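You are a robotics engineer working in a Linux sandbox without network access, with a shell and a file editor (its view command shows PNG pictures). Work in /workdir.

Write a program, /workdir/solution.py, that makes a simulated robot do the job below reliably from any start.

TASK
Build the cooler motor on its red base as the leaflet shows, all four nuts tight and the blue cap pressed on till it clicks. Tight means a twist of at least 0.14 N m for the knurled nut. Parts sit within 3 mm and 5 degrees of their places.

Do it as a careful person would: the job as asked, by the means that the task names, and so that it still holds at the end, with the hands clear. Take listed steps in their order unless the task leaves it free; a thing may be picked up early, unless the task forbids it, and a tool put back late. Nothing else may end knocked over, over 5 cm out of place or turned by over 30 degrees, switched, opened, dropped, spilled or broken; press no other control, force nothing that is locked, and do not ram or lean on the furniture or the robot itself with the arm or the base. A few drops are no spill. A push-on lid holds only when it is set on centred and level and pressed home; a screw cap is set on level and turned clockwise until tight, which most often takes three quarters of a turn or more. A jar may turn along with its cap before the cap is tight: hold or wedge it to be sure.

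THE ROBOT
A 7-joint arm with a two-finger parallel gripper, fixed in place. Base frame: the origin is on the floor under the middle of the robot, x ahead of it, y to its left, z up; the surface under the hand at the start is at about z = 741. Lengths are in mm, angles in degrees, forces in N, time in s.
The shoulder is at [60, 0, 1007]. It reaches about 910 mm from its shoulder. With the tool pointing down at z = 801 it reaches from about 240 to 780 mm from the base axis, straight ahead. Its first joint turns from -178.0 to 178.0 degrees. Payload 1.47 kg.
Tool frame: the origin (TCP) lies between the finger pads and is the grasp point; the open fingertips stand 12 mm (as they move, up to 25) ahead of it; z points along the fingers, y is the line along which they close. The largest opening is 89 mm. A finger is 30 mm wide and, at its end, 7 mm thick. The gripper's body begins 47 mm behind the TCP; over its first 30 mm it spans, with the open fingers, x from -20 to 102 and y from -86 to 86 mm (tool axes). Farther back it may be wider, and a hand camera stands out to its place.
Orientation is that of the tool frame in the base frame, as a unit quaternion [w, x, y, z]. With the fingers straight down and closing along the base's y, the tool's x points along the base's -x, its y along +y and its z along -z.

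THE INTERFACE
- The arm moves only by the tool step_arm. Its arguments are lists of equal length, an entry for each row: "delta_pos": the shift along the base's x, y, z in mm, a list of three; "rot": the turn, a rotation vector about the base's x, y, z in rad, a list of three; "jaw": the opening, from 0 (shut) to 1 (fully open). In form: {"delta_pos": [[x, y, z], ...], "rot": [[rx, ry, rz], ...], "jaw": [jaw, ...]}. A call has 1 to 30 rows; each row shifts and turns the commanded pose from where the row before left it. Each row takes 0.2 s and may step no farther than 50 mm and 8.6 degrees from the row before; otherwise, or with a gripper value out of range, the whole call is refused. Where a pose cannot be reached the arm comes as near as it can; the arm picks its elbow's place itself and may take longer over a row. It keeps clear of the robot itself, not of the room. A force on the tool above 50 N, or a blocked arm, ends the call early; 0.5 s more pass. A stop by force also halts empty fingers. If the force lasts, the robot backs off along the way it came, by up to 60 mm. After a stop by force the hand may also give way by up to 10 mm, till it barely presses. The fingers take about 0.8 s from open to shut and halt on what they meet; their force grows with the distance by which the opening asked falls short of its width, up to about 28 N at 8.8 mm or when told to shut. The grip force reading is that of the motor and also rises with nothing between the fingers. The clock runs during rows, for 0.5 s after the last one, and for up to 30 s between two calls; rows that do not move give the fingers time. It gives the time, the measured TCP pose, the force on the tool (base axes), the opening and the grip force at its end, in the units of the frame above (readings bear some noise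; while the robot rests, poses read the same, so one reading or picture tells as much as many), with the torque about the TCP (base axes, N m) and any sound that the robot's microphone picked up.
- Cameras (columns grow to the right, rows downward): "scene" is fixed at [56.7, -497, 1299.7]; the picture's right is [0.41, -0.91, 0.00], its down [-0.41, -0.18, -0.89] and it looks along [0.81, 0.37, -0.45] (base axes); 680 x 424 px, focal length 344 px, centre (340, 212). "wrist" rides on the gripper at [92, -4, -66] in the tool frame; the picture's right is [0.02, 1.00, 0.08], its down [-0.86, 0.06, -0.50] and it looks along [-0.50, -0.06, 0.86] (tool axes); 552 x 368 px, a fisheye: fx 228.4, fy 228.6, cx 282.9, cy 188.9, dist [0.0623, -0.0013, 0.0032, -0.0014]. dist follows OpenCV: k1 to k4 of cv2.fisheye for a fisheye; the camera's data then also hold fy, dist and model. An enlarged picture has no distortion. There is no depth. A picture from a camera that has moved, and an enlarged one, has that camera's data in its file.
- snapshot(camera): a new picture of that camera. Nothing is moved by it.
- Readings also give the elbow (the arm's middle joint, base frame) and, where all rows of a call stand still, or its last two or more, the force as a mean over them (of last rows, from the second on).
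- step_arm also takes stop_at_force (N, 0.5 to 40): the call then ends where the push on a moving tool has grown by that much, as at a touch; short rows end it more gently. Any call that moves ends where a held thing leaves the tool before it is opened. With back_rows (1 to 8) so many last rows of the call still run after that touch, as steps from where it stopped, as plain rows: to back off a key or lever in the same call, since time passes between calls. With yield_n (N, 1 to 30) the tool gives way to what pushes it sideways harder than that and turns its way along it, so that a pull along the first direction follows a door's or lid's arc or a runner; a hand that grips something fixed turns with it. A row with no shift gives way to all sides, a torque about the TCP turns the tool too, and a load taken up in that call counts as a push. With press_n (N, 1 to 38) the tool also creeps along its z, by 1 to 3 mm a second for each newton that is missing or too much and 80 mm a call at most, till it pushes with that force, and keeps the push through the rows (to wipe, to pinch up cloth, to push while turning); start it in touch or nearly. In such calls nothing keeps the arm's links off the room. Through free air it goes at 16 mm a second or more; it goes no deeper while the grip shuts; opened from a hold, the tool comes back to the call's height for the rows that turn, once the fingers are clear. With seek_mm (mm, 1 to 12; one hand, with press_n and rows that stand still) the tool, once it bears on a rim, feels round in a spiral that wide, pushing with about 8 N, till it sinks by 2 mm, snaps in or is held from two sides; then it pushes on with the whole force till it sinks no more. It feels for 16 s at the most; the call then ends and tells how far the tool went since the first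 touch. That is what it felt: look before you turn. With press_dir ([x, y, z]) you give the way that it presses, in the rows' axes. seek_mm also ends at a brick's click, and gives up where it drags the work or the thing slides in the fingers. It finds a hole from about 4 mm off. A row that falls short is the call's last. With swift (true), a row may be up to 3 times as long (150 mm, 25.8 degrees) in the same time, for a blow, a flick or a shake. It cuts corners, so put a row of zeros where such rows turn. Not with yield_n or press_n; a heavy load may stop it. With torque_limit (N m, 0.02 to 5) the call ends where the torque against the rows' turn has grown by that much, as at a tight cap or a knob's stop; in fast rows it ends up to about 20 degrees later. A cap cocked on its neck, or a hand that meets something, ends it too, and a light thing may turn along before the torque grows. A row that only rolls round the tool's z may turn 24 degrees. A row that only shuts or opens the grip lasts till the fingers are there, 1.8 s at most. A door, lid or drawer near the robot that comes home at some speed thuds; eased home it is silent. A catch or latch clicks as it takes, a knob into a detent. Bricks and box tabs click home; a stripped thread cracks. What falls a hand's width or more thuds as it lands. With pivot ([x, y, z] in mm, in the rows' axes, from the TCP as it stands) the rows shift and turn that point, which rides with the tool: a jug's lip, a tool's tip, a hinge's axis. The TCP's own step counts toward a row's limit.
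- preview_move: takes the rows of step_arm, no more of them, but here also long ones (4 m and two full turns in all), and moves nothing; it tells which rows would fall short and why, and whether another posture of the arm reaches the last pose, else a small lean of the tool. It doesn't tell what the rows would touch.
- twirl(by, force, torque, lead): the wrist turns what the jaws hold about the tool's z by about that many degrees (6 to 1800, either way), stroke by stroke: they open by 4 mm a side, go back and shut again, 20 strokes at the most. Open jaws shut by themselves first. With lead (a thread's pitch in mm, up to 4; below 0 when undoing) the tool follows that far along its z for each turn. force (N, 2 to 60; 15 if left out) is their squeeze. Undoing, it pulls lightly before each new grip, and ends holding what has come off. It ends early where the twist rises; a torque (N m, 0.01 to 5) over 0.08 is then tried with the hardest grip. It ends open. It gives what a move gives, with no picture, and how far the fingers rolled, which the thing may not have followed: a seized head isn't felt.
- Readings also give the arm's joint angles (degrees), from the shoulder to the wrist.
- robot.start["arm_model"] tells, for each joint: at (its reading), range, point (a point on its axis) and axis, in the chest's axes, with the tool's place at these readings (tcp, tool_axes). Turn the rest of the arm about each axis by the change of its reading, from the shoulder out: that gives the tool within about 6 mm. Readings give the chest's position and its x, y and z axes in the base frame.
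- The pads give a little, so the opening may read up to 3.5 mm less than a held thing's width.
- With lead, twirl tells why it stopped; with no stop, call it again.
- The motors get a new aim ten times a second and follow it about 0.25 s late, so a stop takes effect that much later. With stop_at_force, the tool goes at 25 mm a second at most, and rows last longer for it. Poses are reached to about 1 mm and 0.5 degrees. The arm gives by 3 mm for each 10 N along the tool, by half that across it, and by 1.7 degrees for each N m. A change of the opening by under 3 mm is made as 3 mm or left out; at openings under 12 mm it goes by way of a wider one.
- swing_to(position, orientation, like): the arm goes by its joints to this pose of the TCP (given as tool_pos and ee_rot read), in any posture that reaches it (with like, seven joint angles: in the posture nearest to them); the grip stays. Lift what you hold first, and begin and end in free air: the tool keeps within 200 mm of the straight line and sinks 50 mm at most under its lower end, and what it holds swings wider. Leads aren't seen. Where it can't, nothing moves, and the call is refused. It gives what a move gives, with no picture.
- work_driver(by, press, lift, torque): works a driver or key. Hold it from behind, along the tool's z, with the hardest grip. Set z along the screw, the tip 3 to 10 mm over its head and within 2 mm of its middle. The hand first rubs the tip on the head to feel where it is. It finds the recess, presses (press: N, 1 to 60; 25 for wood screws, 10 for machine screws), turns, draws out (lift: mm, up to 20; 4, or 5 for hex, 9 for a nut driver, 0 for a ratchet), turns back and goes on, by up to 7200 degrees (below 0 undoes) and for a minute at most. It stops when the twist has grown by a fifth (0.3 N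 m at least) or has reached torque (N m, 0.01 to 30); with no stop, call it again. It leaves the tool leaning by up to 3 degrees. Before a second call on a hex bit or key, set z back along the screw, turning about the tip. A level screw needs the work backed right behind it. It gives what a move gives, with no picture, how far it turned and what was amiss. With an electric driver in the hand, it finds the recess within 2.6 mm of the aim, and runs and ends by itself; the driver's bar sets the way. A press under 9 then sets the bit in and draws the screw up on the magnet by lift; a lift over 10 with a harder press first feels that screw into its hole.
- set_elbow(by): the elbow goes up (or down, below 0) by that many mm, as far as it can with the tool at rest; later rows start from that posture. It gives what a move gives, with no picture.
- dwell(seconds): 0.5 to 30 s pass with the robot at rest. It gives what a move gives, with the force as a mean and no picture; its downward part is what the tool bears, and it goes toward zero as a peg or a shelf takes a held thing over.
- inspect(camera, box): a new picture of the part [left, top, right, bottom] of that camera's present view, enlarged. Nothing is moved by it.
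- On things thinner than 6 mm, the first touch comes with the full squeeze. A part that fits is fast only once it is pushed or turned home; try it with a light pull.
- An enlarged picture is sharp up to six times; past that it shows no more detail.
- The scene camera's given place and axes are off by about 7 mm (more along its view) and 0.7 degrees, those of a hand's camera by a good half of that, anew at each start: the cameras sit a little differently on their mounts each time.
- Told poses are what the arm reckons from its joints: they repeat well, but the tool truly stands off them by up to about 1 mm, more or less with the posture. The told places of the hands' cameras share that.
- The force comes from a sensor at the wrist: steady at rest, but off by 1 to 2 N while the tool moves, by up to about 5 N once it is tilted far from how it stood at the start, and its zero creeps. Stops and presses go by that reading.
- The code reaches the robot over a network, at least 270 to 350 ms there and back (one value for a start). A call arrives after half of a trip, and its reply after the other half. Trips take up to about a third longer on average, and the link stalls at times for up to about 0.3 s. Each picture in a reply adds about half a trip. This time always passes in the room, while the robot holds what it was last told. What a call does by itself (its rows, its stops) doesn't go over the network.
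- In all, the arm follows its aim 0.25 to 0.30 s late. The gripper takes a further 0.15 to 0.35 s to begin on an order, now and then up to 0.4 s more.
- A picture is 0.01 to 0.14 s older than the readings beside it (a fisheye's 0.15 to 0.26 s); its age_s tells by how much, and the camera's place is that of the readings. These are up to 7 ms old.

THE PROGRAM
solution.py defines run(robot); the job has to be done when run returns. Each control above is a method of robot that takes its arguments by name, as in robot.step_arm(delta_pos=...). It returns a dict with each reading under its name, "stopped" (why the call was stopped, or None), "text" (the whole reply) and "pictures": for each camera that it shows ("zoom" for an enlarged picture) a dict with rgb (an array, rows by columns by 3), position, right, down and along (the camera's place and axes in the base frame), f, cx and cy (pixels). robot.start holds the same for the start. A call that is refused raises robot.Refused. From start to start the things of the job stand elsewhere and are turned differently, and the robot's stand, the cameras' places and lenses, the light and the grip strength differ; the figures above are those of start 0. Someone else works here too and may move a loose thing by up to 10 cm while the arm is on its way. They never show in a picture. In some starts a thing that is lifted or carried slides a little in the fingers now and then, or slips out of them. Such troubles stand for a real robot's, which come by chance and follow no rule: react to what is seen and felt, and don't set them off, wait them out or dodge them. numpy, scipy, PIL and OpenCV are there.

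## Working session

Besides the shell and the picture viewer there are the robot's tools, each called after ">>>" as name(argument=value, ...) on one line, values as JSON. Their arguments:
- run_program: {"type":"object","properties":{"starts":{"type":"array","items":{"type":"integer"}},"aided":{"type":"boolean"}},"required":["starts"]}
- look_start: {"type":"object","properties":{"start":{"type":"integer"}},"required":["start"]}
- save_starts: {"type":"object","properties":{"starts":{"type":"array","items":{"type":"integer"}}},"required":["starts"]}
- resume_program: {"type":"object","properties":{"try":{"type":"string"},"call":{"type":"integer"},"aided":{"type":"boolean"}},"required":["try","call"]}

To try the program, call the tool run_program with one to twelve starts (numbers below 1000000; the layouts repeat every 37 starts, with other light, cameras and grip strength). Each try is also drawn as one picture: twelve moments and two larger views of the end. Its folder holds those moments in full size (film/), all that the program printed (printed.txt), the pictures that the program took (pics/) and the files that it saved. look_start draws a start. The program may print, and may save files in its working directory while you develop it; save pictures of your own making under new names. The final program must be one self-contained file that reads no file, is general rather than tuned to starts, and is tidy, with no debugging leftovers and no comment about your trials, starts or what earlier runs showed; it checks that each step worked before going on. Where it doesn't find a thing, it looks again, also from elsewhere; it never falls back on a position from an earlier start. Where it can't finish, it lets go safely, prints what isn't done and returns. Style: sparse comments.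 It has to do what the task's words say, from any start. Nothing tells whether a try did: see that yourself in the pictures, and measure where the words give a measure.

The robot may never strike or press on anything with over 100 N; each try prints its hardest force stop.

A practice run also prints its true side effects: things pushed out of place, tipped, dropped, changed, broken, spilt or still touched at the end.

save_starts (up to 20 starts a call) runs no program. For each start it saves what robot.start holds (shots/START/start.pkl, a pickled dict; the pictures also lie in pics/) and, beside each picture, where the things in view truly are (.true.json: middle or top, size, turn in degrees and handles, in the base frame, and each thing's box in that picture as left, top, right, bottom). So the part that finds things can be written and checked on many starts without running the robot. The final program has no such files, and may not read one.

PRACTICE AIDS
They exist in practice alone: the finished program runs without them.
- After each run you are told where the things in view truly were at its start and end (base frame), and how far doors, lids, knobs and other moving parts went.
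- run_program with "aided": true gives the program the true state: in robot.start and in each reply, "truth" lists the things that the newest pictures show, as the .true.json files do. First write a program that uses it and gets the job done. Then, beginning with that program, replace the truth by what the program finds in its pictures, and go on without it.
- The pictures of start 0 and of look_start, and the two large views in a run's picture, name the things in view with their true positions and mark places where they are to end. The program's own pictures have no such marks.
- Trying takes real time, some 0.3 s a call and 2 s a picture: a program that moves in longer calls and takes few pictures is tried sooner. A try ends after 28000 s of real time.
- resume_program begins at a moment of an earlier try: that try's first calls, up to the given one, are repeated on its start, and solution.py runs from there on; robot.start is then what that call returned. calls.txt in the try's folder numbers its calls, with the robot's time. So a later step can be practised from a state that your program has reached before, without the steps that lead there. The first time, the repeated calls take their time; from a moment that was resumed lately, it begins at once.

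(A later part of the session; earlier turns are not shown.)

```bash
cd /workdir && sed -n 1,520p solution.py
```

```text
"""Builds the cooler motor: finds the parts with the wrist camera and fits them in the leaflet's order."""
import contextlib
import copy
from collections import namedtuple
from functools import lru_cache

import cv2
import numpy as np
from scipy import ndimage
from scipy.optimize import least_squares
from scipy.spatial.transform import Rotation

cv2.setNumThreads(1)

UP = np.array([0.0, 0.0, 1.0])
STANDING, ON_SIDE, UPSIDE_DOWN = range(3)


class Trouble(Exception):
    """A step that did not work."""


class Lost(Trouble):
    """Things are not where they were last seen."""


class Short(Trouble):
    """The arm does not reach a pose from its present posture."""


class Stuck(Trouble):
    """A part is on its guide but does not go home."""


# ---------------------------------------------------------------- geometry

def unit(v):
    return v / (np.linalg.norm(v, axis=-1, keepdims=True) + 1e-12)


def norm(v):
    return float(np.linalg.norm(v))


def wrap(angle, period=360.0):
    return (angle + period / 2) % period - period / 2


def turn(axis, degrees):
    return Rotation.from_rotvec(np.radians(degrees) * np.asarray(axis, float)).as_matrix()


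def from_rotvec(w):
    return Rotation.from_rotvec(w).as_matrix()


def rotvec(R):
    return Rotation.from_matrix(R).as_rotvec()


def heading(v):
    return float(np.degrees(np.arctan2(v[1], v[0])))


def along(degrees):
    return np.array([np.cos(np.radians(degrees)), np.sin(np.radians(degrees)), 0.0])


def at_height(p, z):
    return np.array([p[0], p[1], z], float)


def aligning(a, b):
    """The smallest rotation that takes direction a to direction b."""
    w = np.cross(a, b)
    return from_rotvec(unit(w) * np.arctan2(norm(w), a @ b))


def tool_axes(yaw, lean=0.0):
    """Fingers down with the camera towards yaw; lean swings the fingertips towards the camera's side."""
    return turn(UP, yaw) @ turn([0, 1, 0], -lean) @ np.diag([1.0, -1.0, -1.0])


class Pose:
    """Place, axes and scale of a thing."""

    def __init__(self, p, R=None, s=1.0):
        self.p = np.array(p, float)
        self.R = np.eye(3) if R is None else np.array(R, float)
        self.s = s
        self.score = self.share = 0.0

    def __call__(self, points):
        return self.s * np.asarray(points, float) @ self.R.T + self.p

    def __matmul__(self, other):
        return Pose(self(other.p), self.R @ other.R, self.s * other.s)

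    def inverse(self):
        return Pose(-self.R.T @ self.p / self.s, self.R.T, 1 / self.s)

    def shifted(self, d):
        return Pose(self.p + d, self.R, self.s)

    def turned(self, R, about):
        """Turned by R round one of its own points."""
        pivot = self(about)
        return Pose(pivot + R @ (self.p - pivot), R @ self.R, self.s)

    def spun(self, degrees, about=(0, 0, 0), axis=UP):
        return self.turned(turn(axis, degrees), about)

    @property
    def yaw(self):
        return heading(self.R[:, 0])

    @property
    def tilt(self):
        return float(np.degrees(np.arccos(np.clip(self.R[2, 2], -1, 1))))

    @property
    def stance(self):
        return STANDING if self.tilt < 70 else ON_SIDE if self.tilt < 135 else UPSIDE_DOWN

    @property
    def lying(self):
        return self.stance == ON_SIDE


def upright(p, yaw=0.0, s=1.0):
    return Pose(p, turn(UP, yaw), s)


# ---------------------------------------------------------------- pictures and edge fitting

def sample(image, uv):
    uv = np.asarray(uv, np.float32)
    return cv2.remap(image, uv[..., 0], uv[..., 1], cv2.INTER_LINEAR, borderMode=cv2.BORDER_CONSTANT)


class View:
    """An enlarged wrist picture, with the pose of the tool and of the camera on it."""

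    def __init__(self, picture, tool, mount, width):
        self.rgb = np.asarray(picture["rgb"], np.uint8)
        self.f = picture["f"]
        self.c = np.array([picture["cx"], picture["cy"]]) - 0.5
        self.tool, self.mount, self.width = tool, mount, width

    @property
    def camera(self):
        return self.tool @ self.mount

    def corrected(self, mount, slant):
        view = copy.copy(self)
        view.tool, view.mount = slanted(self.tool, slant), mount
        return view

    def project(self, points):
        q = self.camera.inverse()(points)
        return self.c + self.f * q[..., :2] / np.maximum(q[..., 2:], 1.0)

    def ray(self, uv):
        q = (np.asarray(uv, float) - self.c) / self.f
        return unit(np.concatenate([q, np.ones_like(q[..., :1])], -1)) @ self.camera.R.T

    def on_plane(self, uv, z):
        d, eye = self.ray(uv), self.camera.p
        return eye + d * (z - eye[2]) / np.minimum(d[..., 2:], -0.05)

    def pixels_per_mm(self, point):
        return self.f / max(self.camera.inverse()(point)[2], 1.0)

    def shows(self, points, margin=3):
        """Which points lie in the picture and not behind the hand."""
        uv = self.project(points)
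        seen = np.all((uv > margin) & (uv < np.array(self.rgb.shape[1::-1]) - 1 - margin), axis=-1)
        local = self.tool.inverse()(points)
        for low, high in hand_boxes(self.width):
            seen &= ~behind_box(self.mount.p, local, low, high)
        return seen

    def response(self, uv, normal, sign, blur):
        """The slope across edges at uv (edges by samples): as it is, and as a share of the whole slope."""
        gx, gy, strength = slopes(self, max(1.0, round(blur * 2) / 2))
        g = sample(gx, uv) * normal[:, None, :1] + sample(gy, uv) * normal[:, None, 1:]
        value = np.sqrt((g * g).mean(-1))
        wrong = np.einsum("ijk,ik->ij", g, sign) > 0
        value = np.where(wrong, -value, value)
        return value, value / np.maximum(sample(strength, uv), 0.1)


@lru_cache(maxsize=3)
def slopes(view, blur):
    soft = cv2.GaussianBlur(view.rgb.astype(np.float32), (0, 0), blur)
    gx = cv2.Scharr(soft, cv2.CV_32F, 1, 0, scale=1 / 32)
    gy = cv2.Scharr(soft, cv2.CV_32F, 0, 1, scale=1 / 32)
    grey = np.full((1, 3), 1 / 3, np.float32)
    floor = (0.5 + 0.012 * cv2.transform(soft, grey)) * float(1.5 / np.hypot(blur, 1.1))
    return gx, gy, np.sqrt(cv2.transform(gx * gx + gy * gy, grey) + floor ** 2)


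def behind_box(eye, points, low, high):
    d = points - eye
    d = np.where(np.abs(d) < 1e-9, 1e-9, d)
    a, b = (low - eye) / d, (high - eye) / d
    near, far = np.minimum(a, b).max(-1), np.maximum(a, b).min(-1)
    return (near < far) & (far > 0) & (near < 1)


def behind_cylinder(eye, points, x, y, r, z0, z1):
    d = points - eye
    e = eye[:2] - (x, y)
    a, b = (d[:, :2] ** 2).sum(1) + 1e-9, d[:, :2] @ e
    disc = b * b - a * (e @ e - r * r)
    root = np.sqrt(np.maximum(disc, 0))
    dz = np.where(np.abs(d[:, 2]) < 1e-9, 1e-9, d[:, 2])
    t0, t1 = (z0 - eye[2]) / dz, (z1 - eye[2]) / dz
    near = np.maximum((-b - root) / a, np.minimum(t0, t1))
    far = np.minimum((-b + root) / a, np.maximum(t0, t1))
    return (disc > 0) & (near < far) & (far > 0) & (near < 1)


def finger_tip(width):
    """How far the fingertips stand ahead of the TCP at this opening."""
    return float(np.sqrt(55.0 ** 2 - (width / 2 - 8.9) ** 2) - 29.5)


def hand_boxes(width):
    """Pads, finger backs and linkage as boxes in the tool frame."""
    h, tip = width / 2, finger_tip(width)
    side = [(15.5, h, h + 7.5, tip - 41, tip), (9, h + 7, h + 15, tip - 41, tip - 6),
            (15.5, h + 2, h + 20, tip - 56, tip - 41), (8, h + 18, h + 33, tip - 66, tip - 50),
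            (8, h + 18, min(h + 51, 88), -85, tip - 62)]
    return [(np.array([-x, min(k * y0, k * y1), z0]), np.array([x, max(k * y0, k * y1), z1]))
            for x, y0, y1, z0, z1 in side for k in (1, -1)]


# An edge's sign is the way that the colour changes from its outer to its inner side.
BRIGHT, DARK, ANY = (1, 1, 1), (-1, -1, -1), (0, 0, 0)
RED, NOT_RED, BLUE, YELLOW = (1, -1, 0), (-1, 1, 0), (-1, 0, 1), (1, 1, -2)


def ring(r, z, sign, at=(0, 0), n=40, arc=(0, 360)):
    """Edge samples are rows of point, tangent, outward direction and sign."""
    a = np.radians(arc[0] + (np.arange(n) + 0.5) * (arc[1] - arc[0]) / n)
    out = np.stack([np.cos(a), np.sin(a), 0 * a], 1)
    return np.hstack([out * r + (*at, z), np.cross(UP, out), out, np.tile(sign, (n, 1))])


def line(p, q, out, sign, n=10):
    p, q = np.array(p, float), np.array(q, float)
    t = (np.arange(n)[:, None] + 0.5) / n
    return np.hstack([p + t * (q - p), np.tile([*unit(q - p), *out, *sign], (n, 1))])


def repeated(count, *edges):
    edges = np.vstack(edges)
    return np.vstack([np.hstack([edges[:, i:i + 3] @ turn(UP, 360 * k / count).T for i in (0, 3, 6)]
                                + [edges[:, 9:]]) for k in range(count)])


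class Shape:
    """Edges of a thing, cylinders whose outlines show (walls) and cylinders that hide edges (solids).

    A soft shape is shaded towards its outline instead of ending at a sharp edge.
    """

    def __init__(self, edges, walls=(), solids=(), soft=False):
        self.edges, self.walls, self.solids, self.soft = np.vstack(edges), list(walls), list(solids), soft
        self.middle = np.array([0, 0, np.median(self.edges[:, 2])])

    def seen_in(self, view, pose):
        eye = pose.inverse()(view.camera.p)
        rows = [self.edges]
        for x, y, r, z0, z1, sign in self.walls:
            d = eye[:2] - (x, y)
            if norm(d) > r + 0.15 * abs(eye[2] - z1):
                for k in (1, -1):
                    out = along(heading(d) + k * np.degrees(np.arccos(r / norm(d))))
                    rows.append(line(out * r + (x, y, z0), out * r + (x, y, z1), out, sign))
        rows = np.vstack(rows)
        for x, y, r, z0, z1 in self.solids:
            rows = rows[~behind_cylinder(eye, rows[:, :3], x, y, r - 0.15, z0 + 0.15, z1 - 0.15)]
        total = max(len(rows), 1)
        rows = rows[view.shows(pose(rows[:, :3] + 0.4 * rows[:, 6:9]))]
        points = pose(rows[:, :3])
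        uv = view.project(points)
        tangent = unit(view.project(points + 0.1 * rows[:, 3:6] @ pose.R.T) - uv)
        normal = np.stack([-tangent[:, 1], tangent[:, 0]], 1)
        outward = view.project(points + 0.1 * rows[:, 6:9] @ pose.R.T) - uv
        normal *= np.where((normal * outward).sum(1) < 0, -1, 1)[:, None]
        return points, uv, normal.astype(np.float32), rows[:, 9:].astype(np.float32), len(rows) / total


def search(view, shape, poses, reach):
    """The best of these poses, each also shifted in the picture by up to reach mm, and its score."""
    best = -1.0, poses[0]
    for pose in poses:
        middle = pose(shape.middle)
        span = reach * view.pixels_per_mm(middle)
        step = max(1.5, span / 20)
        _, uv, normal, sign, share = shape.seen_in(view, pose)
        if len(uv) < 8:
            continue
        grid = np.arange(-int(span / step), int(span / step) + 1) * step
        shifts = np.stack(np.meshgrid(grid, grid), -1).reshape(-1, 2)
        scores = view.response(uv[:, None] + shifts, normal, sign, 0.6 * step)[1].mean(0) * min(1, share / 0.5)
        k = int(scores.argmax())
        if scores[k] > best[0]:
            found = view.on_plane(view.project(middle) + shifts[k], middle[2])
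            best = float(scores[k]), pose.shifted(found - middle)
    return best


def edge_offsets(view, uv, normal, sign, reach):
    """For each edge sample, how many pixels along its normal the picture's edge lies, and how clear it is."""
    t = np.linspace(-reach, reach, 2 * int(min(reach * 2, 14)) + 1)
    value, share = view.response(uv[:, None] + t[:, None] * normal[:, None], normal, sign, reach / 6)
    peak = (value[:, 1:-1] >= value[:, :-2]) & (value[:, 1:-1] > value[:, 2:]) & (value[:, 1:-1] > 0)
    merit = np.sqrt(np.abs(value)) * share ** 2 * np.exp(-(t / reach) ** 2)
    k = (merit[:, 1:-1] * peak).argmax(1) + 1
    i = np.arange(len(uv))
    a, b, c = value[i, k - 1], value[i, k], value[i, k + 1]
    fine = np.clip(0.5 * (a - c) / np.minimum(a - 2 * b + c, -1e-6), -1, 1)
    return t[k] + fine * (t[1] - t[0]), peak[i, k - 1] * np.clip(share[i, k], 0, 1) ** 4


def soft_score(view, shape, pose):
    """How well the picture's slopes agree with the outline on all of its sides."""
    _, uv, normal, sign, _ = shape.seen_in(view, pose)
    if len(uv) < 8:
        return 0.0
    blur = 0.4 * view.pixels_per_mm(pose(shape.middle))
    agree = np.clip(view.response(uv[:, None], normal, sign, blur)[1], 0, 1) ** 3
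    return float(agree.mean() - norm(((agree - agree.mean()) * normal).mean(0)))


def fit(views, shape, start, sigma, frame=np.eye(3), reach=1.0):
    """Moves the shape onto the pictures' edges. sigma limits shift (mm), turn (degrees) and scale, in frame's axes.

    The pose that comes back has a score: the share of its visible edges that were found.
    """
    sigma = np.maximum(np.array(sigma, float) * [1, 1, 1, *np.radians([1, 1, 1]), 1], 1e-7)
    pose, total = Pose(start.p, start.R, start.s), np.zeros(7)
    for scale in (1, 1, 0.6, 0.35, 0.2, 0.1, 0):
        middle = pose(shape.middle)
        rows, errors, weights, limits, shares = [], [], [], [], []
        for view in views:
            points, uv, normal, sign, share = shape.seen_in(view, pose)
            shares.append(share)
            if len(uv) < 8:
                continue
            density = view.pixels_per_mm(middle)
            window = max(2.5, 0.3 * density, reach * scale * density)
            error, weight = edge_offsets(view, uv, normal, sign, window)
            g = np.stack([((view.project(points + 0.1 * e) - uv) * normal).sum(1) * 10 for e in np.eye(3)], 1)
            arm = points - middle
            rows.append(np.hstack([g @ frame, np.cross(arm, g) @ frame, (g * arm).sum(1, keepdims=True)]))
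            errors.append(error), weights.append(weight), limits.append(np.full(len(uv), window))
        if not rows:
            return pose
        J, error, weight, window = np.vstack(rows) * sigma, *map(np.concatenate, (errors, weights, limits))
        x = np.zeros(7)
        for soft in (0.6, 0.3, 0.2, 0.2):
            w = weight / (1 + ((error - J @ x) / (soft * window)) ** 2) ** 2
            x = np.linalg.solve(J.T @ (J * w[:, None]) + np.eye(7), J.T @ (w * error) - total)
        left = (error - J @ x) / window
        total += x
        x *= sigma
        R, s = from_rotvec(frame @ x[3:6]) @ pose.R, pose.s * (1 + x[6])
        pose = Pose(middle + frame @ x[:3] - s * R @ shape.middle, R, s)
        pose.score = float(np.mean(np.sqrt(weight) * np.exp(-(left / 0.55) ** 2)))
        pose.share = float(np.mean(shares))
    if shape.soft:
        pose.score = soft_score(views[0], shape, pose)
    return pose


# ---------------------------------------------------------------- the parts, in mm at scale 1

PITCH = 32.0
STUD_TOP = 103.8
SEAT_TOP = 26.1
CORNERS = [(PITCH, PITCH), (-PITCH, PITCH), (-PITCH, -PITCH), (PITCH, -PITCH)]
DIAGONAL, ACROSS = along(45), along(135)

PLATE_EDGES = repeated(4, line((59.7, -44, 12.3), (59.7, 44, 12.3), (1, 0, 0), RED, 16),
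                       ring(15.2, 12.3, RED, (44.5, 44.5), 4, (0, 90)))
STUD_TIPS = repeated(4, ring(1.9, STUD_TOP, ANY, CORNERS[0], 16))

SHAPES = {
    "plate": Shape([PLATE_EDGES, ring(16.6, 26.1, DARK, n=30), ring(19.85, 25.6, BRIGHT, n=30)]),
    "base": Shape([PLATE_EDGES, STUD_TIPS, ring(16.6, 26.1, DARK), ring(19.85, 25.6, BRIGHT)]),
    "stud": Shape([ring(1.9, 0, ANY), ring(2.9, -1.0, ANY)], [(0, 0, 2.9, -14, -2, ANY)], [(0, 0, 1.9, -9, 0)]),
    "shaft": Shape([ring(4.3, 0, ANY), ring(5.82, -1.5, ANY)], solids=[(0, 0, 4.3, -9, 0)]),
    "stand": Shape([ring(33.3, 17.9, RED, n=60), ring(8.6, 17.9, DARK, n=16)]),
    "board": Shape([repeated(2, line((45.7, -85, 9.5), (45.7, 85, 9.5), (1, 0, 0), RED, 30),
                             line((-45, 85.3, 9.5), (45, 85.3, 9.5), (0, 1, 0), RED, 20))]),
    "bearing": Shape([ring(13.0, 9.6, DARK, n=60), ring(8.66, 9.6, BRIGHT), ring(6.0, 8.3, DARK, n=24),
                      ring(15.5, 8.6, BRIGHT, n=24)]),
    "spacer": Shape([ring(3.25, 25.8, DARK), ring(6.15, 26.1, BRIGHT)], [(0, 0, 6.25, 1, 25, ANY)]),
    "stator": Shape([repeated(4, ring(3.55, 29.0, DARK, CORNERS[0], 20)),
                     repeated(4, line((40.2, -31, 29.0), (40.2, 31, 29.0), (1, 0, 0), ANY, 14)),
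                     repeated(4, ring(8.7, 29.0, ANY, (31.5, 31.5), 4, (0, 90)))],
                    solids=[(0, 0, 36.5, 29, 38)]),
    "rotor": Shape([ring(4.3, 128.2, ANY, n=24), ring(5.82, 126.7, ANY, n=24), ring(20.2, 40.9, BRIGHT, n=48),
                    ring(22.4, 37, ANY, n=32)],
                   [(0, 0, 5.85, 42, 125, ANY), (0, 0, 22.4, 19, 35, ANY)], [(0, 0, 5.85, 40, 126), (0, 0, 21, 37, 40.5)]),
    "bracket": Shape([repeated(4, ring(3.5, 4.8, NOT_RED, CORNERS[0], 16)),
                      repeated(4, ring(8.4, 5.5, RED, CORNERS[0], 14, (-60, 150))),
                      repeated(4, *[line(22 * DIAGONAL + k * 6.95 * ACROSS + 5.5 * UP,
                                         38 * DIAGONAL + k * 6.95 * ACROSS + 5.5 * UP, k * ACROSS, RED, 5) for k in (1, -1)]),
                      ring(16.85, 13.5, DARK), ring(20.05, 13.1, RED)], solids=[(0, 0, 20.2, 5, 13)]),
    "nut": Shape([ring(8.8, 11.85, BRIGHT, n=50), ring(3.25, 11.0, DARK, n=24)]),
    "sleeve": Shape([ring(6.1, 16.55, DARK), ring(6.87, 17.3, ANY), ring(9.2, 16.8, ANY), ring(9.2, 0.2, DARK, n=24)],
                    [(0, 0, 9.2, 1, 16, DARK)], [(0, 0, 9.2, 0, 16)]),
    "fan": Shape([ring(6.0, 20.1, DARK), ring(49.9, 2.5, BRIGHT, n=64), ring(14.3, 20.7, BRIGHT),
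                  repeated(8, *[line((20, k * 1.05, 10.5), (48, k * 1.05, 10.5), (0, k, 0), BRIGHT, 4)
                                for k in (1, -1)])]),
    "cap": Shape([ring(9.1, 15.6, BRIGHT), ring(10.7, 11.5, ANY), ring(10.6, 0.4, BLUE)],
                 [(0, 0, 10.7, 1, 11, BLUE)], [(0, 0, 10.6, 0, 11.5), (0, 0, 9.1, 0, 15.6)]),
}

# width: where it is gripped; grip: the fingertips' height on it; period: its symmetry, 0 if it is round.
Part = namedtuple("Part", "count radius height width grip period")
PARTS = {
    "board": Part(1, 97, 20, 0, 0, 180),
    "stand": Part(1, 33.5, 18, 0, 0, 0),
    "fan": Part(1, 50, 20.8, 29, 12.5, 45),
    "stator": Part(1, 54, 41, 80.4, 11, 90),
    "bracket": Part(1, 54, 13.6, 40.4, 7, 90),
    "rotor": Part(1, 22.5, 128.2, 11.7, 93, 0),
    "bearing": Part(2, 15.3, 9.75, 30.5, 4, 0),
    "nut": Part(4, 10, 11.85, 19.3, 4.5, 0),
    "cap": Part(1, 10.7, 18, 21.4, 3, 0),
    "spacer": Part(8, 6.3, 26.6, 12.3, 15, 0),
    "sleeve": Part(1, 9.2, 17.3, 18.4, 6, 0),
}
BOARD_TOP = 9.6
PLATE_TOP = 12.7


def band(r, z0, z1, sign, n=20):
    """The two ends of a cylinder that is seen from the side."""
    ends = [ring(r, z, sign, n=n) for z in (z0, z1)]
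    ends[0][:, 6:9], ends[1][:, 6:9] = -UP, UP
    return ends


def roller(r, z0, z1, sign):
    walls = [(0, 0, r, z0, (z0 + z1) / 2, sign), (0, 0, r, (z0 + z1) / 2, z1, sign)]
    return Shape(band(r, z0, z1, sign), walls, [(0, 0, r, z0, z1)], soft=True)


# Parts that can lie on their side: tilt and height of the axis, and where along it the lowest finger corner goes.
Lying = namedtuple("Lying", "shape tilt height corner")
LYING = {
    "rotor": Lying(Shape([ring(22.4, 19.3, ANY), ring(21.2, 40.3, ANY), ring(21.2, 16, ANY, n=20),
                          ring(5.82, 127, ANY, n=14), ring(5.82, 1.2, ANY, n=10)],
                         [(0, 0, 3.3, 46, 84, BRIGHT), (0, 0, 3.3, 84, 126, BRIGHT), (0, 0, 22.4, 19, 37, ANY)],
                         [(0, 0, 22.4, 19.3, 37), (0, 0, 21.2, 16, 40.3), (0, 0, 5.82, 126, 127), (0, 0, 5.82, 1.2, 16)],
                         soft=True), 100.3, 28.4, 68),
    "spacer": Lying(roller(5.6, 0.3, 26.3, BRIGHT), 90, 6.25, 18.5),
    "sleeve": Lying(Shape(band(9.2, 0.4, 16.9, ANY),
                          [(0, 0, 9.2, 0.4, 8.6, ANY), (0, 0, 9.2, 8.6, 16.9, ANY), (0, 0, 13, 3, 14, DARK),
                           (0, 0, 5.3, 6, 8.6, BRIGHT), (0, 0, 5.3, 8.6, 11, BRIGHT)],
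                          [(0, 0, 9.2, 0.4, 3), (0, 0, 9.2, 14.3, 16.9)], soft=True), 90, 9.2, 16),
    "nut": Lying(roller(9.2, 0.3, 11.6, YELLOW), 90, 9.6, 11),
    "cap": Lying(roller(10.2, 0.3, 15.8, BLUE), 90, 10.7, 11.5),
}
UPTURNED = {
    "cap": Lying(Shape([ring(5.85, 0.9, DARK, n=60), ring(6.7, 0, ANY, n=20), ring(10.45, 0.8, BLUE)],
                       [(0, 0, 10.5, 1, 11, BLUE)]), 180, 17.8, 0),
    "fan": Lying(Shape([ring(49.9, 0.2, BRIGHT, n=64), ring(6.2, 0.5, DARK, n=24)]), 180, 20.8, 0),
}
FAN_ON_RIM = Lying(None, 45, 35.4, 0)  # Let go like this, it tips onto its flat side.
FAN_BLADES = Shape([ring(49.9, 0.2, BRIGHT, n=24),
                    repeated(8, *[line((49, k * 1.05, 4), (49, k * 1.05, 10.5), (0, k, 0), ANY, 6) for k in (1, -1)])],
                   solids=[(0, 0, 50, 0, 2.5)])
CAP_GROOVE = Shape(band(10.3, 11.35, 11.95, DARK, 40), solids=[(0, 0, 10.3, 0, 16)])


def resting(kind, stance):
    return (Lying(SHAPES[kind], 0, 0, 0), LYING.get(kind, FAN_ON_RIM), UPTURNED.get(kind))[stance]


def shape_of(kind, pose):
    return resting(kind, pose.stance).shape


# The leaflet's steps, with heights of each part's underside above that of the base: where it meets its guide (mouth),
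# where it is surely on it (caught), how far it is led by the fingers (release) and where it ends (home).
Step = namedtuple("Step", "kind guide mouth caught release home")
SHAFT_TOP = 148.3
STEPS = {
    "lower bearing": Step("bearing", "seat", SEAT_TOP, 25.3, 23.0, 18.3),
    "lower spacer": Step("spacer", "stud", STUD_TOP, 98.0, 19.0, PLATE_TOP),
    "stator": Step("stator", "seat", 92.4, 86.0, 27.9, 27.9),
    "rotor": Step("rotor", "seat", 52.0, 24.0, 20.1, 20.1),
    "upper spacer": Step("spacer", "stud", STUD_TOP, 98.0, 56.9, 56.9),
    "bracket": Step("bracket", "shaft", SHAFT_TOP, 98.0, 83.4, 83.4),
    "upper bearing": Step("bearing", "shaft", SHAFT_TOP, 146.7, 142.0, 89.3),
    "nut": Step("nut", "stud", STUD_TOP, 98.5, 95.5, 89.2),
    "sleeve": Step("sleeve", "shaft", SHAFT_TOP, 145.0, 99.2, 99.2),
    "fan": Step("fan", "shaft", SHAFT_TOP, 145.0, 116.2, 116.2),
    "cap": Step("cap", "shaft", SHAFT_TOP, 147.0, 141.0, 136.8),
}


# ---------------------------------------------------------------- the arm

SHOULDER = np.array([60.0, 0.0, 1007.0])
FULL_OPEN = 88.7
EMPTY = 1.0  # Jaws that shut further than this hold nothing.
GIVE = 0.7  # mm that the arm yields for each newton from below


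def azimuth(p):
    return heading(p - SHOULDER)
```

```bash
cd /workdir && sed -n 521,1020p solution.py
```

```text
def stretch(p, R):
    """How far the wrist is from the shoulder at this tool pose; the straight arm measures 649 mm."""
    d = p - 247 * R[:, 2] - SHOULDER
    axial = d @ R[:, 2]
    return float(np.hypot(axial, norm(d - axial * R[:, 2]) - 76))


def lean_and_yaw(pose):
    lean = aligning(-UP, pose.R[:, 2])
    outward = azimuth(pose.p)
    return rotvec(lean), outward + wrap(heading(lean.T @ pose.R[:, 0]) - outward)


def within_reach(pose):
    while stretch(pose.p, pose.R) > 639:
        pose = pose.shifted(-2 * along(azimuth(pose.p)))
    return pose


def path(start, goal, step, ease=True):
    """Poses along a straight line; the yaw never passes the wrist's end stop."""
    (lean0, yaw0), (lean1, yaw1) = lean_and_yaw(start), lean_and_yaw(goal)
    rows = max(norm(goal.p - start.p) / step, np.hypot(yaw1 - yaw0, np.degrees(norm(lean1 - lean0))) / 7, 0.01)
    speeds = np.ones(int(np.ceil(rows)))
    if ease and rows * step > 8:
        speeds = np.r_[0.3, 0.7, np.ones(int(np.ceil(max(rows - 2, 0)))), 0.65, 0.3, 0.05]
    return [Pose(start.p + t * (goal.p - start.p),
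                 from_rotvec(lean0 + t * (lean1 - lean0)) @ tool_axes(yaw0 + t * (yaw1 - yaw0)))
            for t in np.cumsum(speeds) / speeds.sum()]


def roll(start, yaw, p, rate=23.0):
    """Poses that turn the upright tool round its own axis to this yaw, while it goes to p."""
    by = yaw - lean_and_yaw(start)[1]
    return [Pose(start.p + t * (p - start.p), start.R @ turn(UP, -t * by))
            for t in np.linspace(0, 1, int(abs(by) / rate) + 2)[1:]]


def slanted(pose, slant):
    """The true pose of a tool that leans by slant (degrees, round its outward and sideways axes) more than it reads."""
    return Pose(pose.p, from_rotvec(turn(UP, azimuth(pose.p)) @ np.radians([*slant, 0])) @ pose.R)


def camera_pose(picture):
    axes = np.array([picture["right"], picture["down"], picture["along"]]).T
    return Pose(picture["position"], Rotation.from_matrix(axes).as_matrix())


class Arm:
    def __init__(self, robot):
        self.robot, self.slant, self.sounds = robot, (0, 0), ""
        self.read(robot.start)
        self.aim, self.samples, self.zero = self.tool, 1, self.force
        self.jaw = min(1.0, self.width / FULL_OPEN)
        self.lens = robot.snapshot(camera="wrist")["pictures"]["wrist"]
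        self.told_mount = self.mount = self.tool.inverse() @ camera_pose(self.lens)

    def call(self, control, **arguments):
        try:
            return getattr(self.robot, control)(**arguments)
        except self.robot.Refused as refusal:
            raise Trouble(f"{control} was refused: {refusal}") from None

    def read(self, reply):
        w, x, y, z = reply["ee_rot"]
        self.tool = slanted(Pose(reply["tool_pos"], Rotation.from_quat([x, y, z, w]).as_matrix()), self.slant)
        self.width = reply["grip_width"]
        self.force = np.array(reply["wrist_force"], float)
        self.twist = reply["torque"][2]
        self.sounds += str(reply.get("heard") or "")
        self.reply = reply
        return reply

    def lost_aim(self):
        self.aim, self.samples = self.tool, 0

    def rows(self, poses, touching=False, **options):
        """Runs through the poses; the aim is kept in step with where the arm lands on average."""
        for i in range(0, len(poses), 30):
            chain = [self.aim] + poses[i:i + 30]
            reply = self.read(self.call(
                "step_arm",
                delta_pos=[(b.p - a.p).round(5).tolist() for a, b in zip(chain, chain[1:])],
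                rot=[rotvec(b.R @ a.R.T).round(7).tolist() for a, b in zip(chain, chain[1:])],
                jaw=[self.jaw] * (len(chain) - 1), **options))
            self.aim = chain[-1]
            if reply["stopped"] and "stop_at_force" in options:
                nearest = min(chain, key=lambda pose: norm(pose.p - self.tool.p))
                self.aim, self.samples = Pose(at_height(nearest.p, self.tool.p[2]), nearest.R), min(self.samples, 1)
                break
            if reply["stopped"] or norm(self.tool.p - self.aim.p) > 20 + norm(self.force):
                self.lost_aim()
                break
            if not options and not touching and norm(chain[-1].p - chain[0].p) > 10:
                self.samples = min(self.samples + 1, 6)
                self.aim = Pose(self.aim.p + (self.tool.p - self.aim.p) / self.samples,
                                from_rotvec(rotvec(self.tool.R @ self.aim.R.T) / self.samples) @ self.aim.R)
        return reply["stopped"]

    def follow(self, *goals, step=45, through=()):
        """Straight moves through free air, from one pose to the next; through are rows that come before them."""
        poses, carrying = [self.aim, *through], self.jaw == 0 and self.width > EMPTY
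        for goal in goals:
            poses += path(poses[-1], goal, min(step, 28) if carrying else step)
        stopped = self.rows(poses[1:] + poses[-1:])
        for _ in range(3):
            if not stopped and 1.5 < norm(self.tool.p - goal.p) < 25:
                self.lost_aim()
                stopped = self.rows(path(self.aim, goal, step) + [goal])
        if stopped and "left the tool" in stopped:
            if carrying:
                raise Lost("the part slipped out of the fingers")
            self.follow(*goals, step=step)
        elif stopped:
            raise Trouble(f"the arm was {stopped}")
        elif norm(self.tool.p - goal.p) > 5 or norm(rotvec(self.tool.R @ goal.R.T)) > 0.06:
            self.lost_aim()
            raise Short("the arm does not reach its goal")
        self.zero = self.force

    def go(self, p, R=None, step=45):
        self.follow(Pose(p, self.aim.R if R is None else R), step=step)

    def lift(self, by, step=20):
        self.follow(within_reach(self.aim.shifted(by * UP)), step=step)

    def feel(self, p, force, step=3.0):
        """A slow move that ends at a touch; tells whether it did."""
        return bool(self.rows(path(self.aim, Pose(p, self.aim.R), step, ease=False), stop_at_force=force))

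    def push(self, force, floor, home=None):
        """Bears down until the tool is at floor or pushes this hard, then eases off; gives the height reached.

        Under load the arm also yields outwards, so the aim is led inwards to keep the side force near zero.
        With home, the tool steers for that point once it is in touch, and stops early when it stalls there.
        """
        reach = self.aim.p - SHOULDER
        lead, stuck = along(heading(reach)) * (reach[2] - 50) / norm(reach[:2]), 0.7
        for _ in range(40):
            load, height = self.force - self.zero, self.tool.p[2]
            if load[2] > force - 1 or height < floor + 0.3:
                break
            aside = 0.3 * load
            if home is not None and load[2] > 4:
                if load[2] > 25 and stuck > 0.95 and height < home[2] + 0.8:
                    break
                aside += 0.8 * (1 if load[2] < 13 else 1 - stuck) * (home - self.tool.p)
            step = float(np.clip(GIVE * (force - load[2]), 1.2, 6 if load[2] > 8 else 4))
            if self.rows([self.aim.shifted(at_height(aside, 0) + step * (stuck * lead - UP))] * 2):
                break
            stuck = float(np.clip(1 - (height - self.tool.p[2]) / step, 0.2, 1))
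        reached = self.tool.p
        self.rows(path(self.aim, Pose(reached, self.aim.R), 10, ease=False), touching=True)
        return reached[2]

    def grip(self, width):
        self.jaw = float(np.clip(width / FULL_OPEN, 0, 1))
        self.rows([self.aim])
        return self.width

    def weigh(self):
        self.read(self.call("dwell", seconds=0.5))
        return self.force

    def unwind(self, p, R):
        """Goes by the joints into the plain posture, with the elbow up."""
        outward = azimuth(p)
        x, y, z, w = Rotation.from_matrix(R).as_quat().tolist()
        like = [outward, 20, 0, 90, 0, 70, outward - lean_and_yaw(Pose(p, R))[1]]
        self.read(self.call("swing_to", position=np.asarray(p, float).tolist(), orientation=[w, x, y, z], like=like))
        self.aim, self.samples = slanted(Pose(p, R), self.slant), 3
        if self.reply["stopped"] or norm(self.tool.p - p) > 3:
            self.lost_aim()

    def look(self, point, radius):
        """An enlarged picture of a ball round the point."""
        lens = self.lens
        centre = (self.tool @ self.mount).inverse()(point)
        side = aligning(UP, unit(centre))
        q = centre + radius * np.array([along(a) for a in range(0, 360, 30)]) @ side.T
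        theta = np.arctan2(np.hypot(q[:, 0], q[:, 1]), q[:, 2])
        bent = theta * (1 + sum(k * theta ** (2 * i + 2) for i, k in enumerate(lens["dist"])))
        uv = unit(q[:, :2]) * bent[:, None] * (lens["f"], lens["fy"]) + (lens["cx"], lens["cy"])
        size = np.array(lens["rgb"].shape[1::-1])
        low = np.clip(uv.min(0), 0, size - 24)
        high = np.clip(uv.max(0), low + 24, size)
        reply = self.call("inspect", camera="wrist", box=[int(round(v)) for v in (*low, *high)])
        picture = reply["pictures"]["zoom"]
        tool = slanted(camera_pose(picture) @ self.told_mount.inverse(), self.slant)
        return View(picture, tool, self.mount, self.width)


# ---------------------------------------------------------------- finding things

def top_view(view, z, step):
    """The picture as seen from straight above at height z, the place of each of its pixels, and which are seen."""
    corners = view.on_plane(np.array([[0, 0], [0, 1], [1, 0], [1, 1]]) * view.rgb.shape[1::-1], z)
    low, high = corners.min(0), corners.max(0)
    x, y = np.meshgrid(np.arange(low[0], high[0], step), np.arange(low[1], high[1], step))
    points = np.stack([x, y, np.full_like(x, z)], -1)
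    shrink = step * view.pixels_per_mm(corners.mean(0))
    image = sample(cv2.GaussianBlur(view.rgb.astype(np.float32), (0, 0), max(0.8 * shrink, 0.8)), view.project(points))
    seen = cv2.resize(view.shows(points[::4, ::4]).astype(np.float32), x.shape[::-1]) > 0.99
    return image, points, ndimage.binary_erosion(seen, iterations=2)


def scan(view, shape, poses, step, count):
    """Likely places of the shape anywhere in the picture, as (score, pose); poses give its height and turns."""
    level = poses[0](shape.middle)[2]
    image, points, seen = top_view(view, level, step)
    slope = np.stack([cv2.Scharr(image, cv2.CV_32F, 1 - k, k, scale=1 / 32) for k in (0, 1)]) * seen[..., None]
    floor = 1.0 + 0.025 * image.mean(2)
    fields = {}
    for sign in {tuple(row) for row in shape.edges[:, 9:]} | {wall[5] for wall in shape.walls}:
        gx, gy = slope @ unit(np.array(sign if any(sign) else BRIGHT, np.float32))
        size = np.sqrt(gx * gx + gy * gy + floor ** 2)
        gx, gy = gx / size, gy / size
        fields[sign] = (-gx, -gy) if any(sign) else (gx * gx - gy * gy, 2 * gx * gy)
    centre = view.on_plane(np.array(view.rgb.shape[1::-1]) / 2, level)
    best, which = np.zeros(seen.shape, np.float32), np.zeros(seen.shape, int)
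    for k, pose in enumerate(poses):
        _, uv, normal, signs, _ = shape.seen_in(view, pose.shifted(centre - pose(shape.middle)))
        if len(uv) < 8:
            continue
        flat = view.on_plane(uv, level)
        tx, ty = unit(view.on_plane(uv + normal[:, ::-1] * (1, -1), level) - flat)[:, :2].T
        nx, ny = ty, -tx
        cells = np.round((flat - centre)[:, :2] / step).astype(int)
        half = np.abs(cells).max()
        score = np.zeros_like(best)
        for sign, pair in fields.items():
            mine = (signs == sign).all(1)
            for field, weight in zip(pair, (nx, ny) if any(sign) else (nx * nx - ny * ny, 2 * nx * ny)):
                kernel = np.zeros((2 * half + 1,) * 2, np.float32)
                np.add.at(kernel, (cells[mine, 1] + half, cells[mine, 0] + half), weight[mine] / len(uv))
                score += cv2.filter2D(field, -1, kernel, borderType=cv2.BORDER_CONSTANT)
        which[score > best] = k
        best = np.maximum(best, score)
    peaks = np.argwhere((best == ndimage.maximum_filter(best, 13)) & (best > 0.2))
    found = []
    for i, j in sorted(peaks, key=lambda ij: -best[tuple(ij)])[:count]:
        pose = poses[which[i, j]]
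        found.append((float(best[i, j]), pose.shifted(points[i, j] - pose(shape.middle))))
    return found


def fit_askew(views, kind, point, depths, scale):
    """The pose of a part that may be tilted, from pictures from two sides; its middle is at one of the depths."""
    shape, fits, sigma = SHAPES[kind], [], [5, 5, 8, 8, 8, 8, 0]
    step, count = (2.5, 17) if kind == "rotor" else (12, 4 if PARTS[kind].period else 6)
    tilts = [turn(along(a), k * step) for k in range(count) for a in np.arange(0, 360, 360 / max(6 * k, 1))]
    axes = [tilt @ turn(UP, yaw) for tilt in tilts for yaw in range(0, PARTS[kind].period or 1, 6)]
    grain = float(np.clip(PARTS[kind].radius / 15, 0.6, 1.5))
    for depth in depths:
        poses = [Pose(point - (depth + shape.middle[2]) * UP, R, scale) for R in axes]
        for _, pose in scan(views[0], shape, poses, grain, 2):
            fits.append(fit(views, shape, fit(views[:1], shape, pose, sigma, reach=2 * grain), sigma, reach=2 * grain))
            fits[-1].score *= min(1.0, fits[-1].share / 0.9)
    return max(fits, key=lambda pose: pose.score, default=Pose(point))


def calibrate(views, told, base, table=None):
    """The camera's true mount, the tool's slant and the base's pose, from pictures of the base from several sides."""
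    marks = np.array([(k * x, k * y, z) for x, y in CORNERS for k, z in ((1.7, 12.3), (1, STUD_TOP))])

    def unpack(x):
        return told @ Pose(x[:3], from_rotvec(np.radians(x[3:6]))), x[6:8], upright(x[8:11], x[11], x[12] / 100)

    def misfit(x, seen):
        mount, slant, pose = unpack(x)
        rest = [x[:3] / 4, x[3:8] / 0.4, [0 if table is None else (x[10] - table) / 0.05]]
        for view, points, rays in seen:
            q = view.corrected(mount, slant).camera.inverse()(pose(points))
            rest.append(np.cross(q, rays).ravel() / 0.2)
        return np.concatenate(rest)

    x = np.r_[np.zeros(8), base.p, base.yaw, 100 * base.s]
    for name, points, reach in (("plate", marks[::2], 20), ("base", marks, 3), ("base", marks, 1)):
        mount, slant, base = unpack(x)
        sizes = (0.94, 0.96, 0.98, 1, 1.02, 1.04, 1.06) if name == "plate" else (1,)
        seen = []
        for raw in views:
            view = raw.corrected(mount, slant)
            _, pose = search(view, SHAPES[name], [Pose(base.p, base.R, base.s * k) for k in sizes], reach)
            pose = fit([view], SHAPES[name], pose, [3, 3, 3, 0.5, 0.5, 2, 0], reach=min(reach, 2.5))
            if pose.score > 0.45:
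                seen.append((raw, points, unit(view.camera.inverse()(pose(points)))))
        if len(seen) < 5:
            raise Trouble("the base does not show well enough to calibrate the camera")
        result = least_squares(misfit, x, args=(seen,), loss="soft_l1")
        x = result.x
    if np.sqrt(np.mean(result.fun[9:] ** 2)) > 2:
        raise Trouble("the pictures of the base do not agree")
    return unpack(x)


def colour(view, points):
    points = points[view.shows(points)]
    if not len(points):
        return np.ones(3)
    return np.median(sample(view.rgb, view.project(points)[None])[0], axis=0) + 4


def colour_fits(view, kind, pose):
    """Whether the thing's colour suits its kind."""
    probes = {"plate": (56, 12), "bracket": (18.5, 13.5), "nut": (6.5, 11.8), "cap": (8.5, 9), "sleeve": (6, 16)}
    if pose.lying:
        probes = {name: (9 if name == "sleeve" else 3, PARTS[name].height / 2) for name in LYING}
    if kind not in probes:
        return True
    r, g, b = colour(view, pose(ring(*probes[kind], ANY)[:, :3]))
    dim, usual = np.percentile(view.rgb[::8, ::8, 1], (25, 50)) + 4
    if kind == "nut":
        return g > max(1.1 * b, 0.68 * r, 1.15 * dim) and r > 0.95 * g or b > 215
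    if kind == "cap":
        return b > 1.35 * r and b > 1.15 * g
    if kind == "sleeve":
        return g < min(0.9 * colour(view, pose.p + ring(24, 0, ANY)[:, :3])[1], usual) and max(r, b) < 1.45 * g
    return (r > 1.3 * g) == (kind in ("plate", "bracket"))


def find_leaflet(views, z):
    """The two ends of the leaflet's foot: the longest straight step from table to paper."""
    step = 2.0
    x, y = np.meshgrid(np.arange(600, 1100, step), np.arange(-520, 520, step), indexing="ij")
    points = np.stack([x, y, np.full_like(x, z)], -1)
    light, nearest = np.full(x.shape, np.nan, np.float32), np.full(x.shape, np.inf)
    for view in views:
        distance = np.linalg.norm(points - view.camera.p, axis=-1)
        better = view.shows(points) & (distance < nearest)
        light[better] = np.log(sample(view.rgb, view.project(points)).min(-1) + 10.0)[better]
        nearest[better] = distance[better]
    light = ndimage.median_filter(light, 3)
    longest, ends = 250 / step, None
    u, v = np.meshgrid(np.arange(-160, 160, step), np.arange(-480, 480, step), indexing="ij")
    for yaw in np.arange(-45, 45, 1.0):
        grid = np.array([830, 0, z]) + u[..., None] * along(yaw) + v[..., None] * along(yaw + 90)
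        image = ndimage.map_coordinates(light, [(grid[..., 0] - 600) / step, (grid[..., 1] + 520) / step],
                                        order=0, cval=np.nan)
        rises = np.minimum(image[7:-2], image[9:]) - np.maximum(image[3:-6], image[:-9]) > 0.25
        rises = ndimage.binary_closing(rises, np.ones((1, 8)))
        runs, _ = ndimage.label(rises, [[0, 0, 0], [1, 1, 1], [0, 0, 0]])
        for rows, columns in ndimage.find_objects(runs):
            if columns.stop - columns.start > longest:
                longest = columns.stop - columns.start
                ends = grid[rows.start + 5, [columns.start, columns.stop - 1]]
    return ends


# ---------------------------------------------------------------- room for the hand

def box_points(low, high, step):
    axes = [np.linspace(a, b, int(np.ceil((b - a) / step)) + 1) for a, b in zip(low, high)]
    points = np.stack(np.meshgrid(*axes), -1).reshape(-1, 3)
    return points[((points == low) | (points == high)).any(1)]


@lru_cache(maxsize=64)
def hand_points(width):
    body = [((-21, -52, -85), (28, 52, -47)), ((-38, -50, -155), (38, 50, -85)), ((-58, -18, -123), (-33, 18, -84))]
    return np.vstack([box_points(low, high, 8) for low, high in hand_boxes(width)]
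                     + [box_points(np.array(low, float), np.array(high, float), 13) for low, high in body])


def hand_balls(tool, width, mount):
    """The hand, its camera and the forearm as rows of centre and radius."""
    hand = tool(hand_points(round(width)))
    housing = mount([0, 0, -13])
    balls = [(*tool(housing), 20), (*tool([0, 0, -175]), 48)]
    balls += [(*tool(housing + t * (np.array([35, 0, -125]) - housing)), 11) for t in (0.35, 0.6, 0.85)]
    flange = tool([0, 0, -247])
    inward = SHOULDER - flange
    wrist = flange + 76 * unit(inward - (inward @ tool.R[:, 2]) * tool.R[:, 2])
    balls += [(*flange, 55), (*wrist, 62), (*tool([0, 0, -210]), 46)]
    balls += [(*(wrist + k * unit(SHOULDER - wrist)), 58) for k in (60, 120, 180)]
    return np.vstack([np.c_[hand, np.zeros(len(hand))], balls])


def lowest_corner(tool, width):
    return tool([[x, 0, finger_tip(width)] for x in (-15, 15)])[:, 2].min()


def side_gaps(balls, columns):
    """From each ball's centre to each column that stands on the table (rows of x, y, radius and top)."""
    return np.hypot(balls[:, :1] - columns[:, 0], balls[:, 1:2] - columns[:, 1]) - columns[:, 2]


def clearance(balls, columns):
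    """The smallest gap between them, up to 15 mm."""
    low, high = (balls[:, :3] - balls[:, 3:]).min(0) - 15, (balls[:, :3] + balls[:, 3:]).max(0) + 15
    outside = np.maximum(low[:2] - columns[:, :2], columns[:, :2] - high[:2]).max(1)
    columns = columns[(columns[:, 3] > low[2]) & (outside < columns[:, 2])]
    if not len(columns):
        return 15.0
    side, over = side_gaps(balls, columns), balls[:, 2:3] - columns[:, 3]
    gap = np.where((side > 0) & (over > 0), np.hypot(side, over), np.maximum(side, over))
    return float(min(15.0, (gap - balls[:, 3:]).min()))


def drum_columns(kind, pose):
    """The thick part of a lying rotor."""
    if kind != "rotor" or not pose.lying:
        return []
    centre, across = pose([0, 0, 28.5]), unit(np.cross(UP, pose.R[:, 2]))
    return [(*(centre + y * across)[:2], 13 * pose.s, centre[2] + 22.5 * pose.s) for y in (-11, 0, 11)]


def columns_of(kind, pose):
    part = PARTS[kind]
    if pose.tilt > 20:
        r = (7 if kind == "rotor" else part.radius) * pose.s
        axis = pose(np.linspace(0 * UP, part.height * UP, int(part.height / 8) + 2))
        return [(x, y, r, z + r) for x, y, z in axis] + drum_columns(kind, pose)
    local = {
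        "board": [(x, y, 12, 10) for x in np.linspace(-36, 36, 5) for y in np.linspace(-76, 76, 10)]
                 + [(x, y, 3, 20) for x in (-23.5, 23.5) for y in (-63, -21, 21, 63)],
        "rotor": [(0, 0, 22.5, 41), (0, 0, 7, 128)],
        "fan": [(0, 0, 50, 10.5), (0, 0, 15, 21)],
        "stator": [(0, 0, 41, 41)] + [(x * 0.75, y * 0.75, 20, 29) for x, y in CORNERS],
        "bracket": [(0, 0, 21, 14)] + [(x * k, y * k, 9, 6) for x, y in CORNERS for k in (0.65, 1)],
    }.get(kind, [(0, 0, part.radius, part.height)])
    return [(*pose([x, y, z])[:2], r * pose.s, pose([x, y, z])[2]) for x, y, r, z in local]


def motor_columns(base, done):
    """What stands on the base's plate after these steps."""
    local = [(0, 0, 20, SEAT_TOP)] + [(x, y, 3.5, STUD_TOP) for x, y in CORNERS]
    local += [(x, y, r, top) for x, y in CORNERS for name, r, top in
              (("lower spacer", 7, 40), ("stator", 12, 57), ("upper spacer", 7, 84), ("bracket", 10, 101)) if name in done]
    local += [(0, 0, r, top) for name, r, top in
              (("stator", 44, 69), ("rotor", 10, 149), ("bracket", 36, 99), ("fan", 51, 137)) if name in done]
    return [(*base([x, y, z])[:2], r * base.s, base([x, y, z])[2]) for x, y, r, z in local]


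def leaflet_columns(ends):
    """The card leans back by about 30 degrees from its foot."""
    if ends is None:
        return []
    back = np.cross(unit(ends[1] - ends[0]), UP)
    stairs = 0.6 * np.arange(1, 18) ** 2
    return [(*(foot + (near + 13) * back)[:2], 16, foot[2] + 1.8 * far)
            for foot in np.linspace(*ends, 22) for near, far in zip(stairs, stairs[1:])]


# ---------------------------------------------------------------- the bench: what stands where

class Thing:
    """A loose thing; for the one in the hand, pose is in the tool frame and seen is how the camera saw it there."""

    def __init__(self, kind, pose):
        self.kind, self.pose = kind, pose
        self.width = self.stance = self.seen = None

    @property
    def shape(self):
        return resting(self.kind, self.stance).shape

    @property
    def middle(self):
        return self.pose([0, 0, PARTS[self.kind].height / 2])


# Places of the hand over the table, and the patches that it looks at from each.
SURVEY = [((470, 0), [(520, 0)]), ((470, -280), [(520, -220), (520, -420)]),
          ((680, -260), [(790, -220), (790, -420), (660, -290)]), ((690, 0), [(790, 0), (650, 0)]),
          ((680, 260), [(790, 220), (790, 420), (660, 290)]), ((470, 280), [(520, 220), (520, 420)])]
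MARGINS = [((520, 440), [(760, 620), (520, 630)]), ((380, 300), [(350, 450), (370, 220)]), ((380, 0), [(370, 0)]),
           ((380, -300), [(370, -220), (350, -450)]), ((520, -440), [(520, -630), (760, -620)])]

# Tool poses round the base for calibrating the camera: outward, sideways, up, spin, lean.
CALIBRATION = [(-60, 60, 240, 0, 0), (-30, 0, 210, 80, 0), (-90, 0, 240, 160, 0), (-20, 0, 290, 60, 20),
               (-20, -70, 210, 0, 22), (-30, 20, 200, -80, 0), (-20, -40, 210, -160, 0), (-75, 0, 185, 0, 0)]
SEEN = 0.3
AHEAD = 4.0  # The hand's body fits between the studs with the motor's axis this far on the camera's side of the TCP.


class Bench:
    def __init__(self, robot):
        self.arm = Arm(robot)
        self.table, self.scale, self.surveys = 741.0, 1.0, 0
        self.base = self.leaflet = self.load = None
        self.things, self.done, self.refuted, self.misses = [], [], [], []

    def height(self, level):
        return self.table + level * self.scale

    def level(self, p):
        return (p[2] - self.table) / self.scale

    def axis(self, k, level=0.0):
        """A point on stud k, or on the motor's axis if k is None."""
        return self.base([*((0, 0) if k is None else CORNERS[k]), level])

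    def loose(self, kind):
        return [thing for thing in self.things if thing.kind == kind]

    def missing(self, kind):
        used = sum(STEPS[name].kind == kind for name in self.done) + (self.load is not None and self.load.kind == kind)
```

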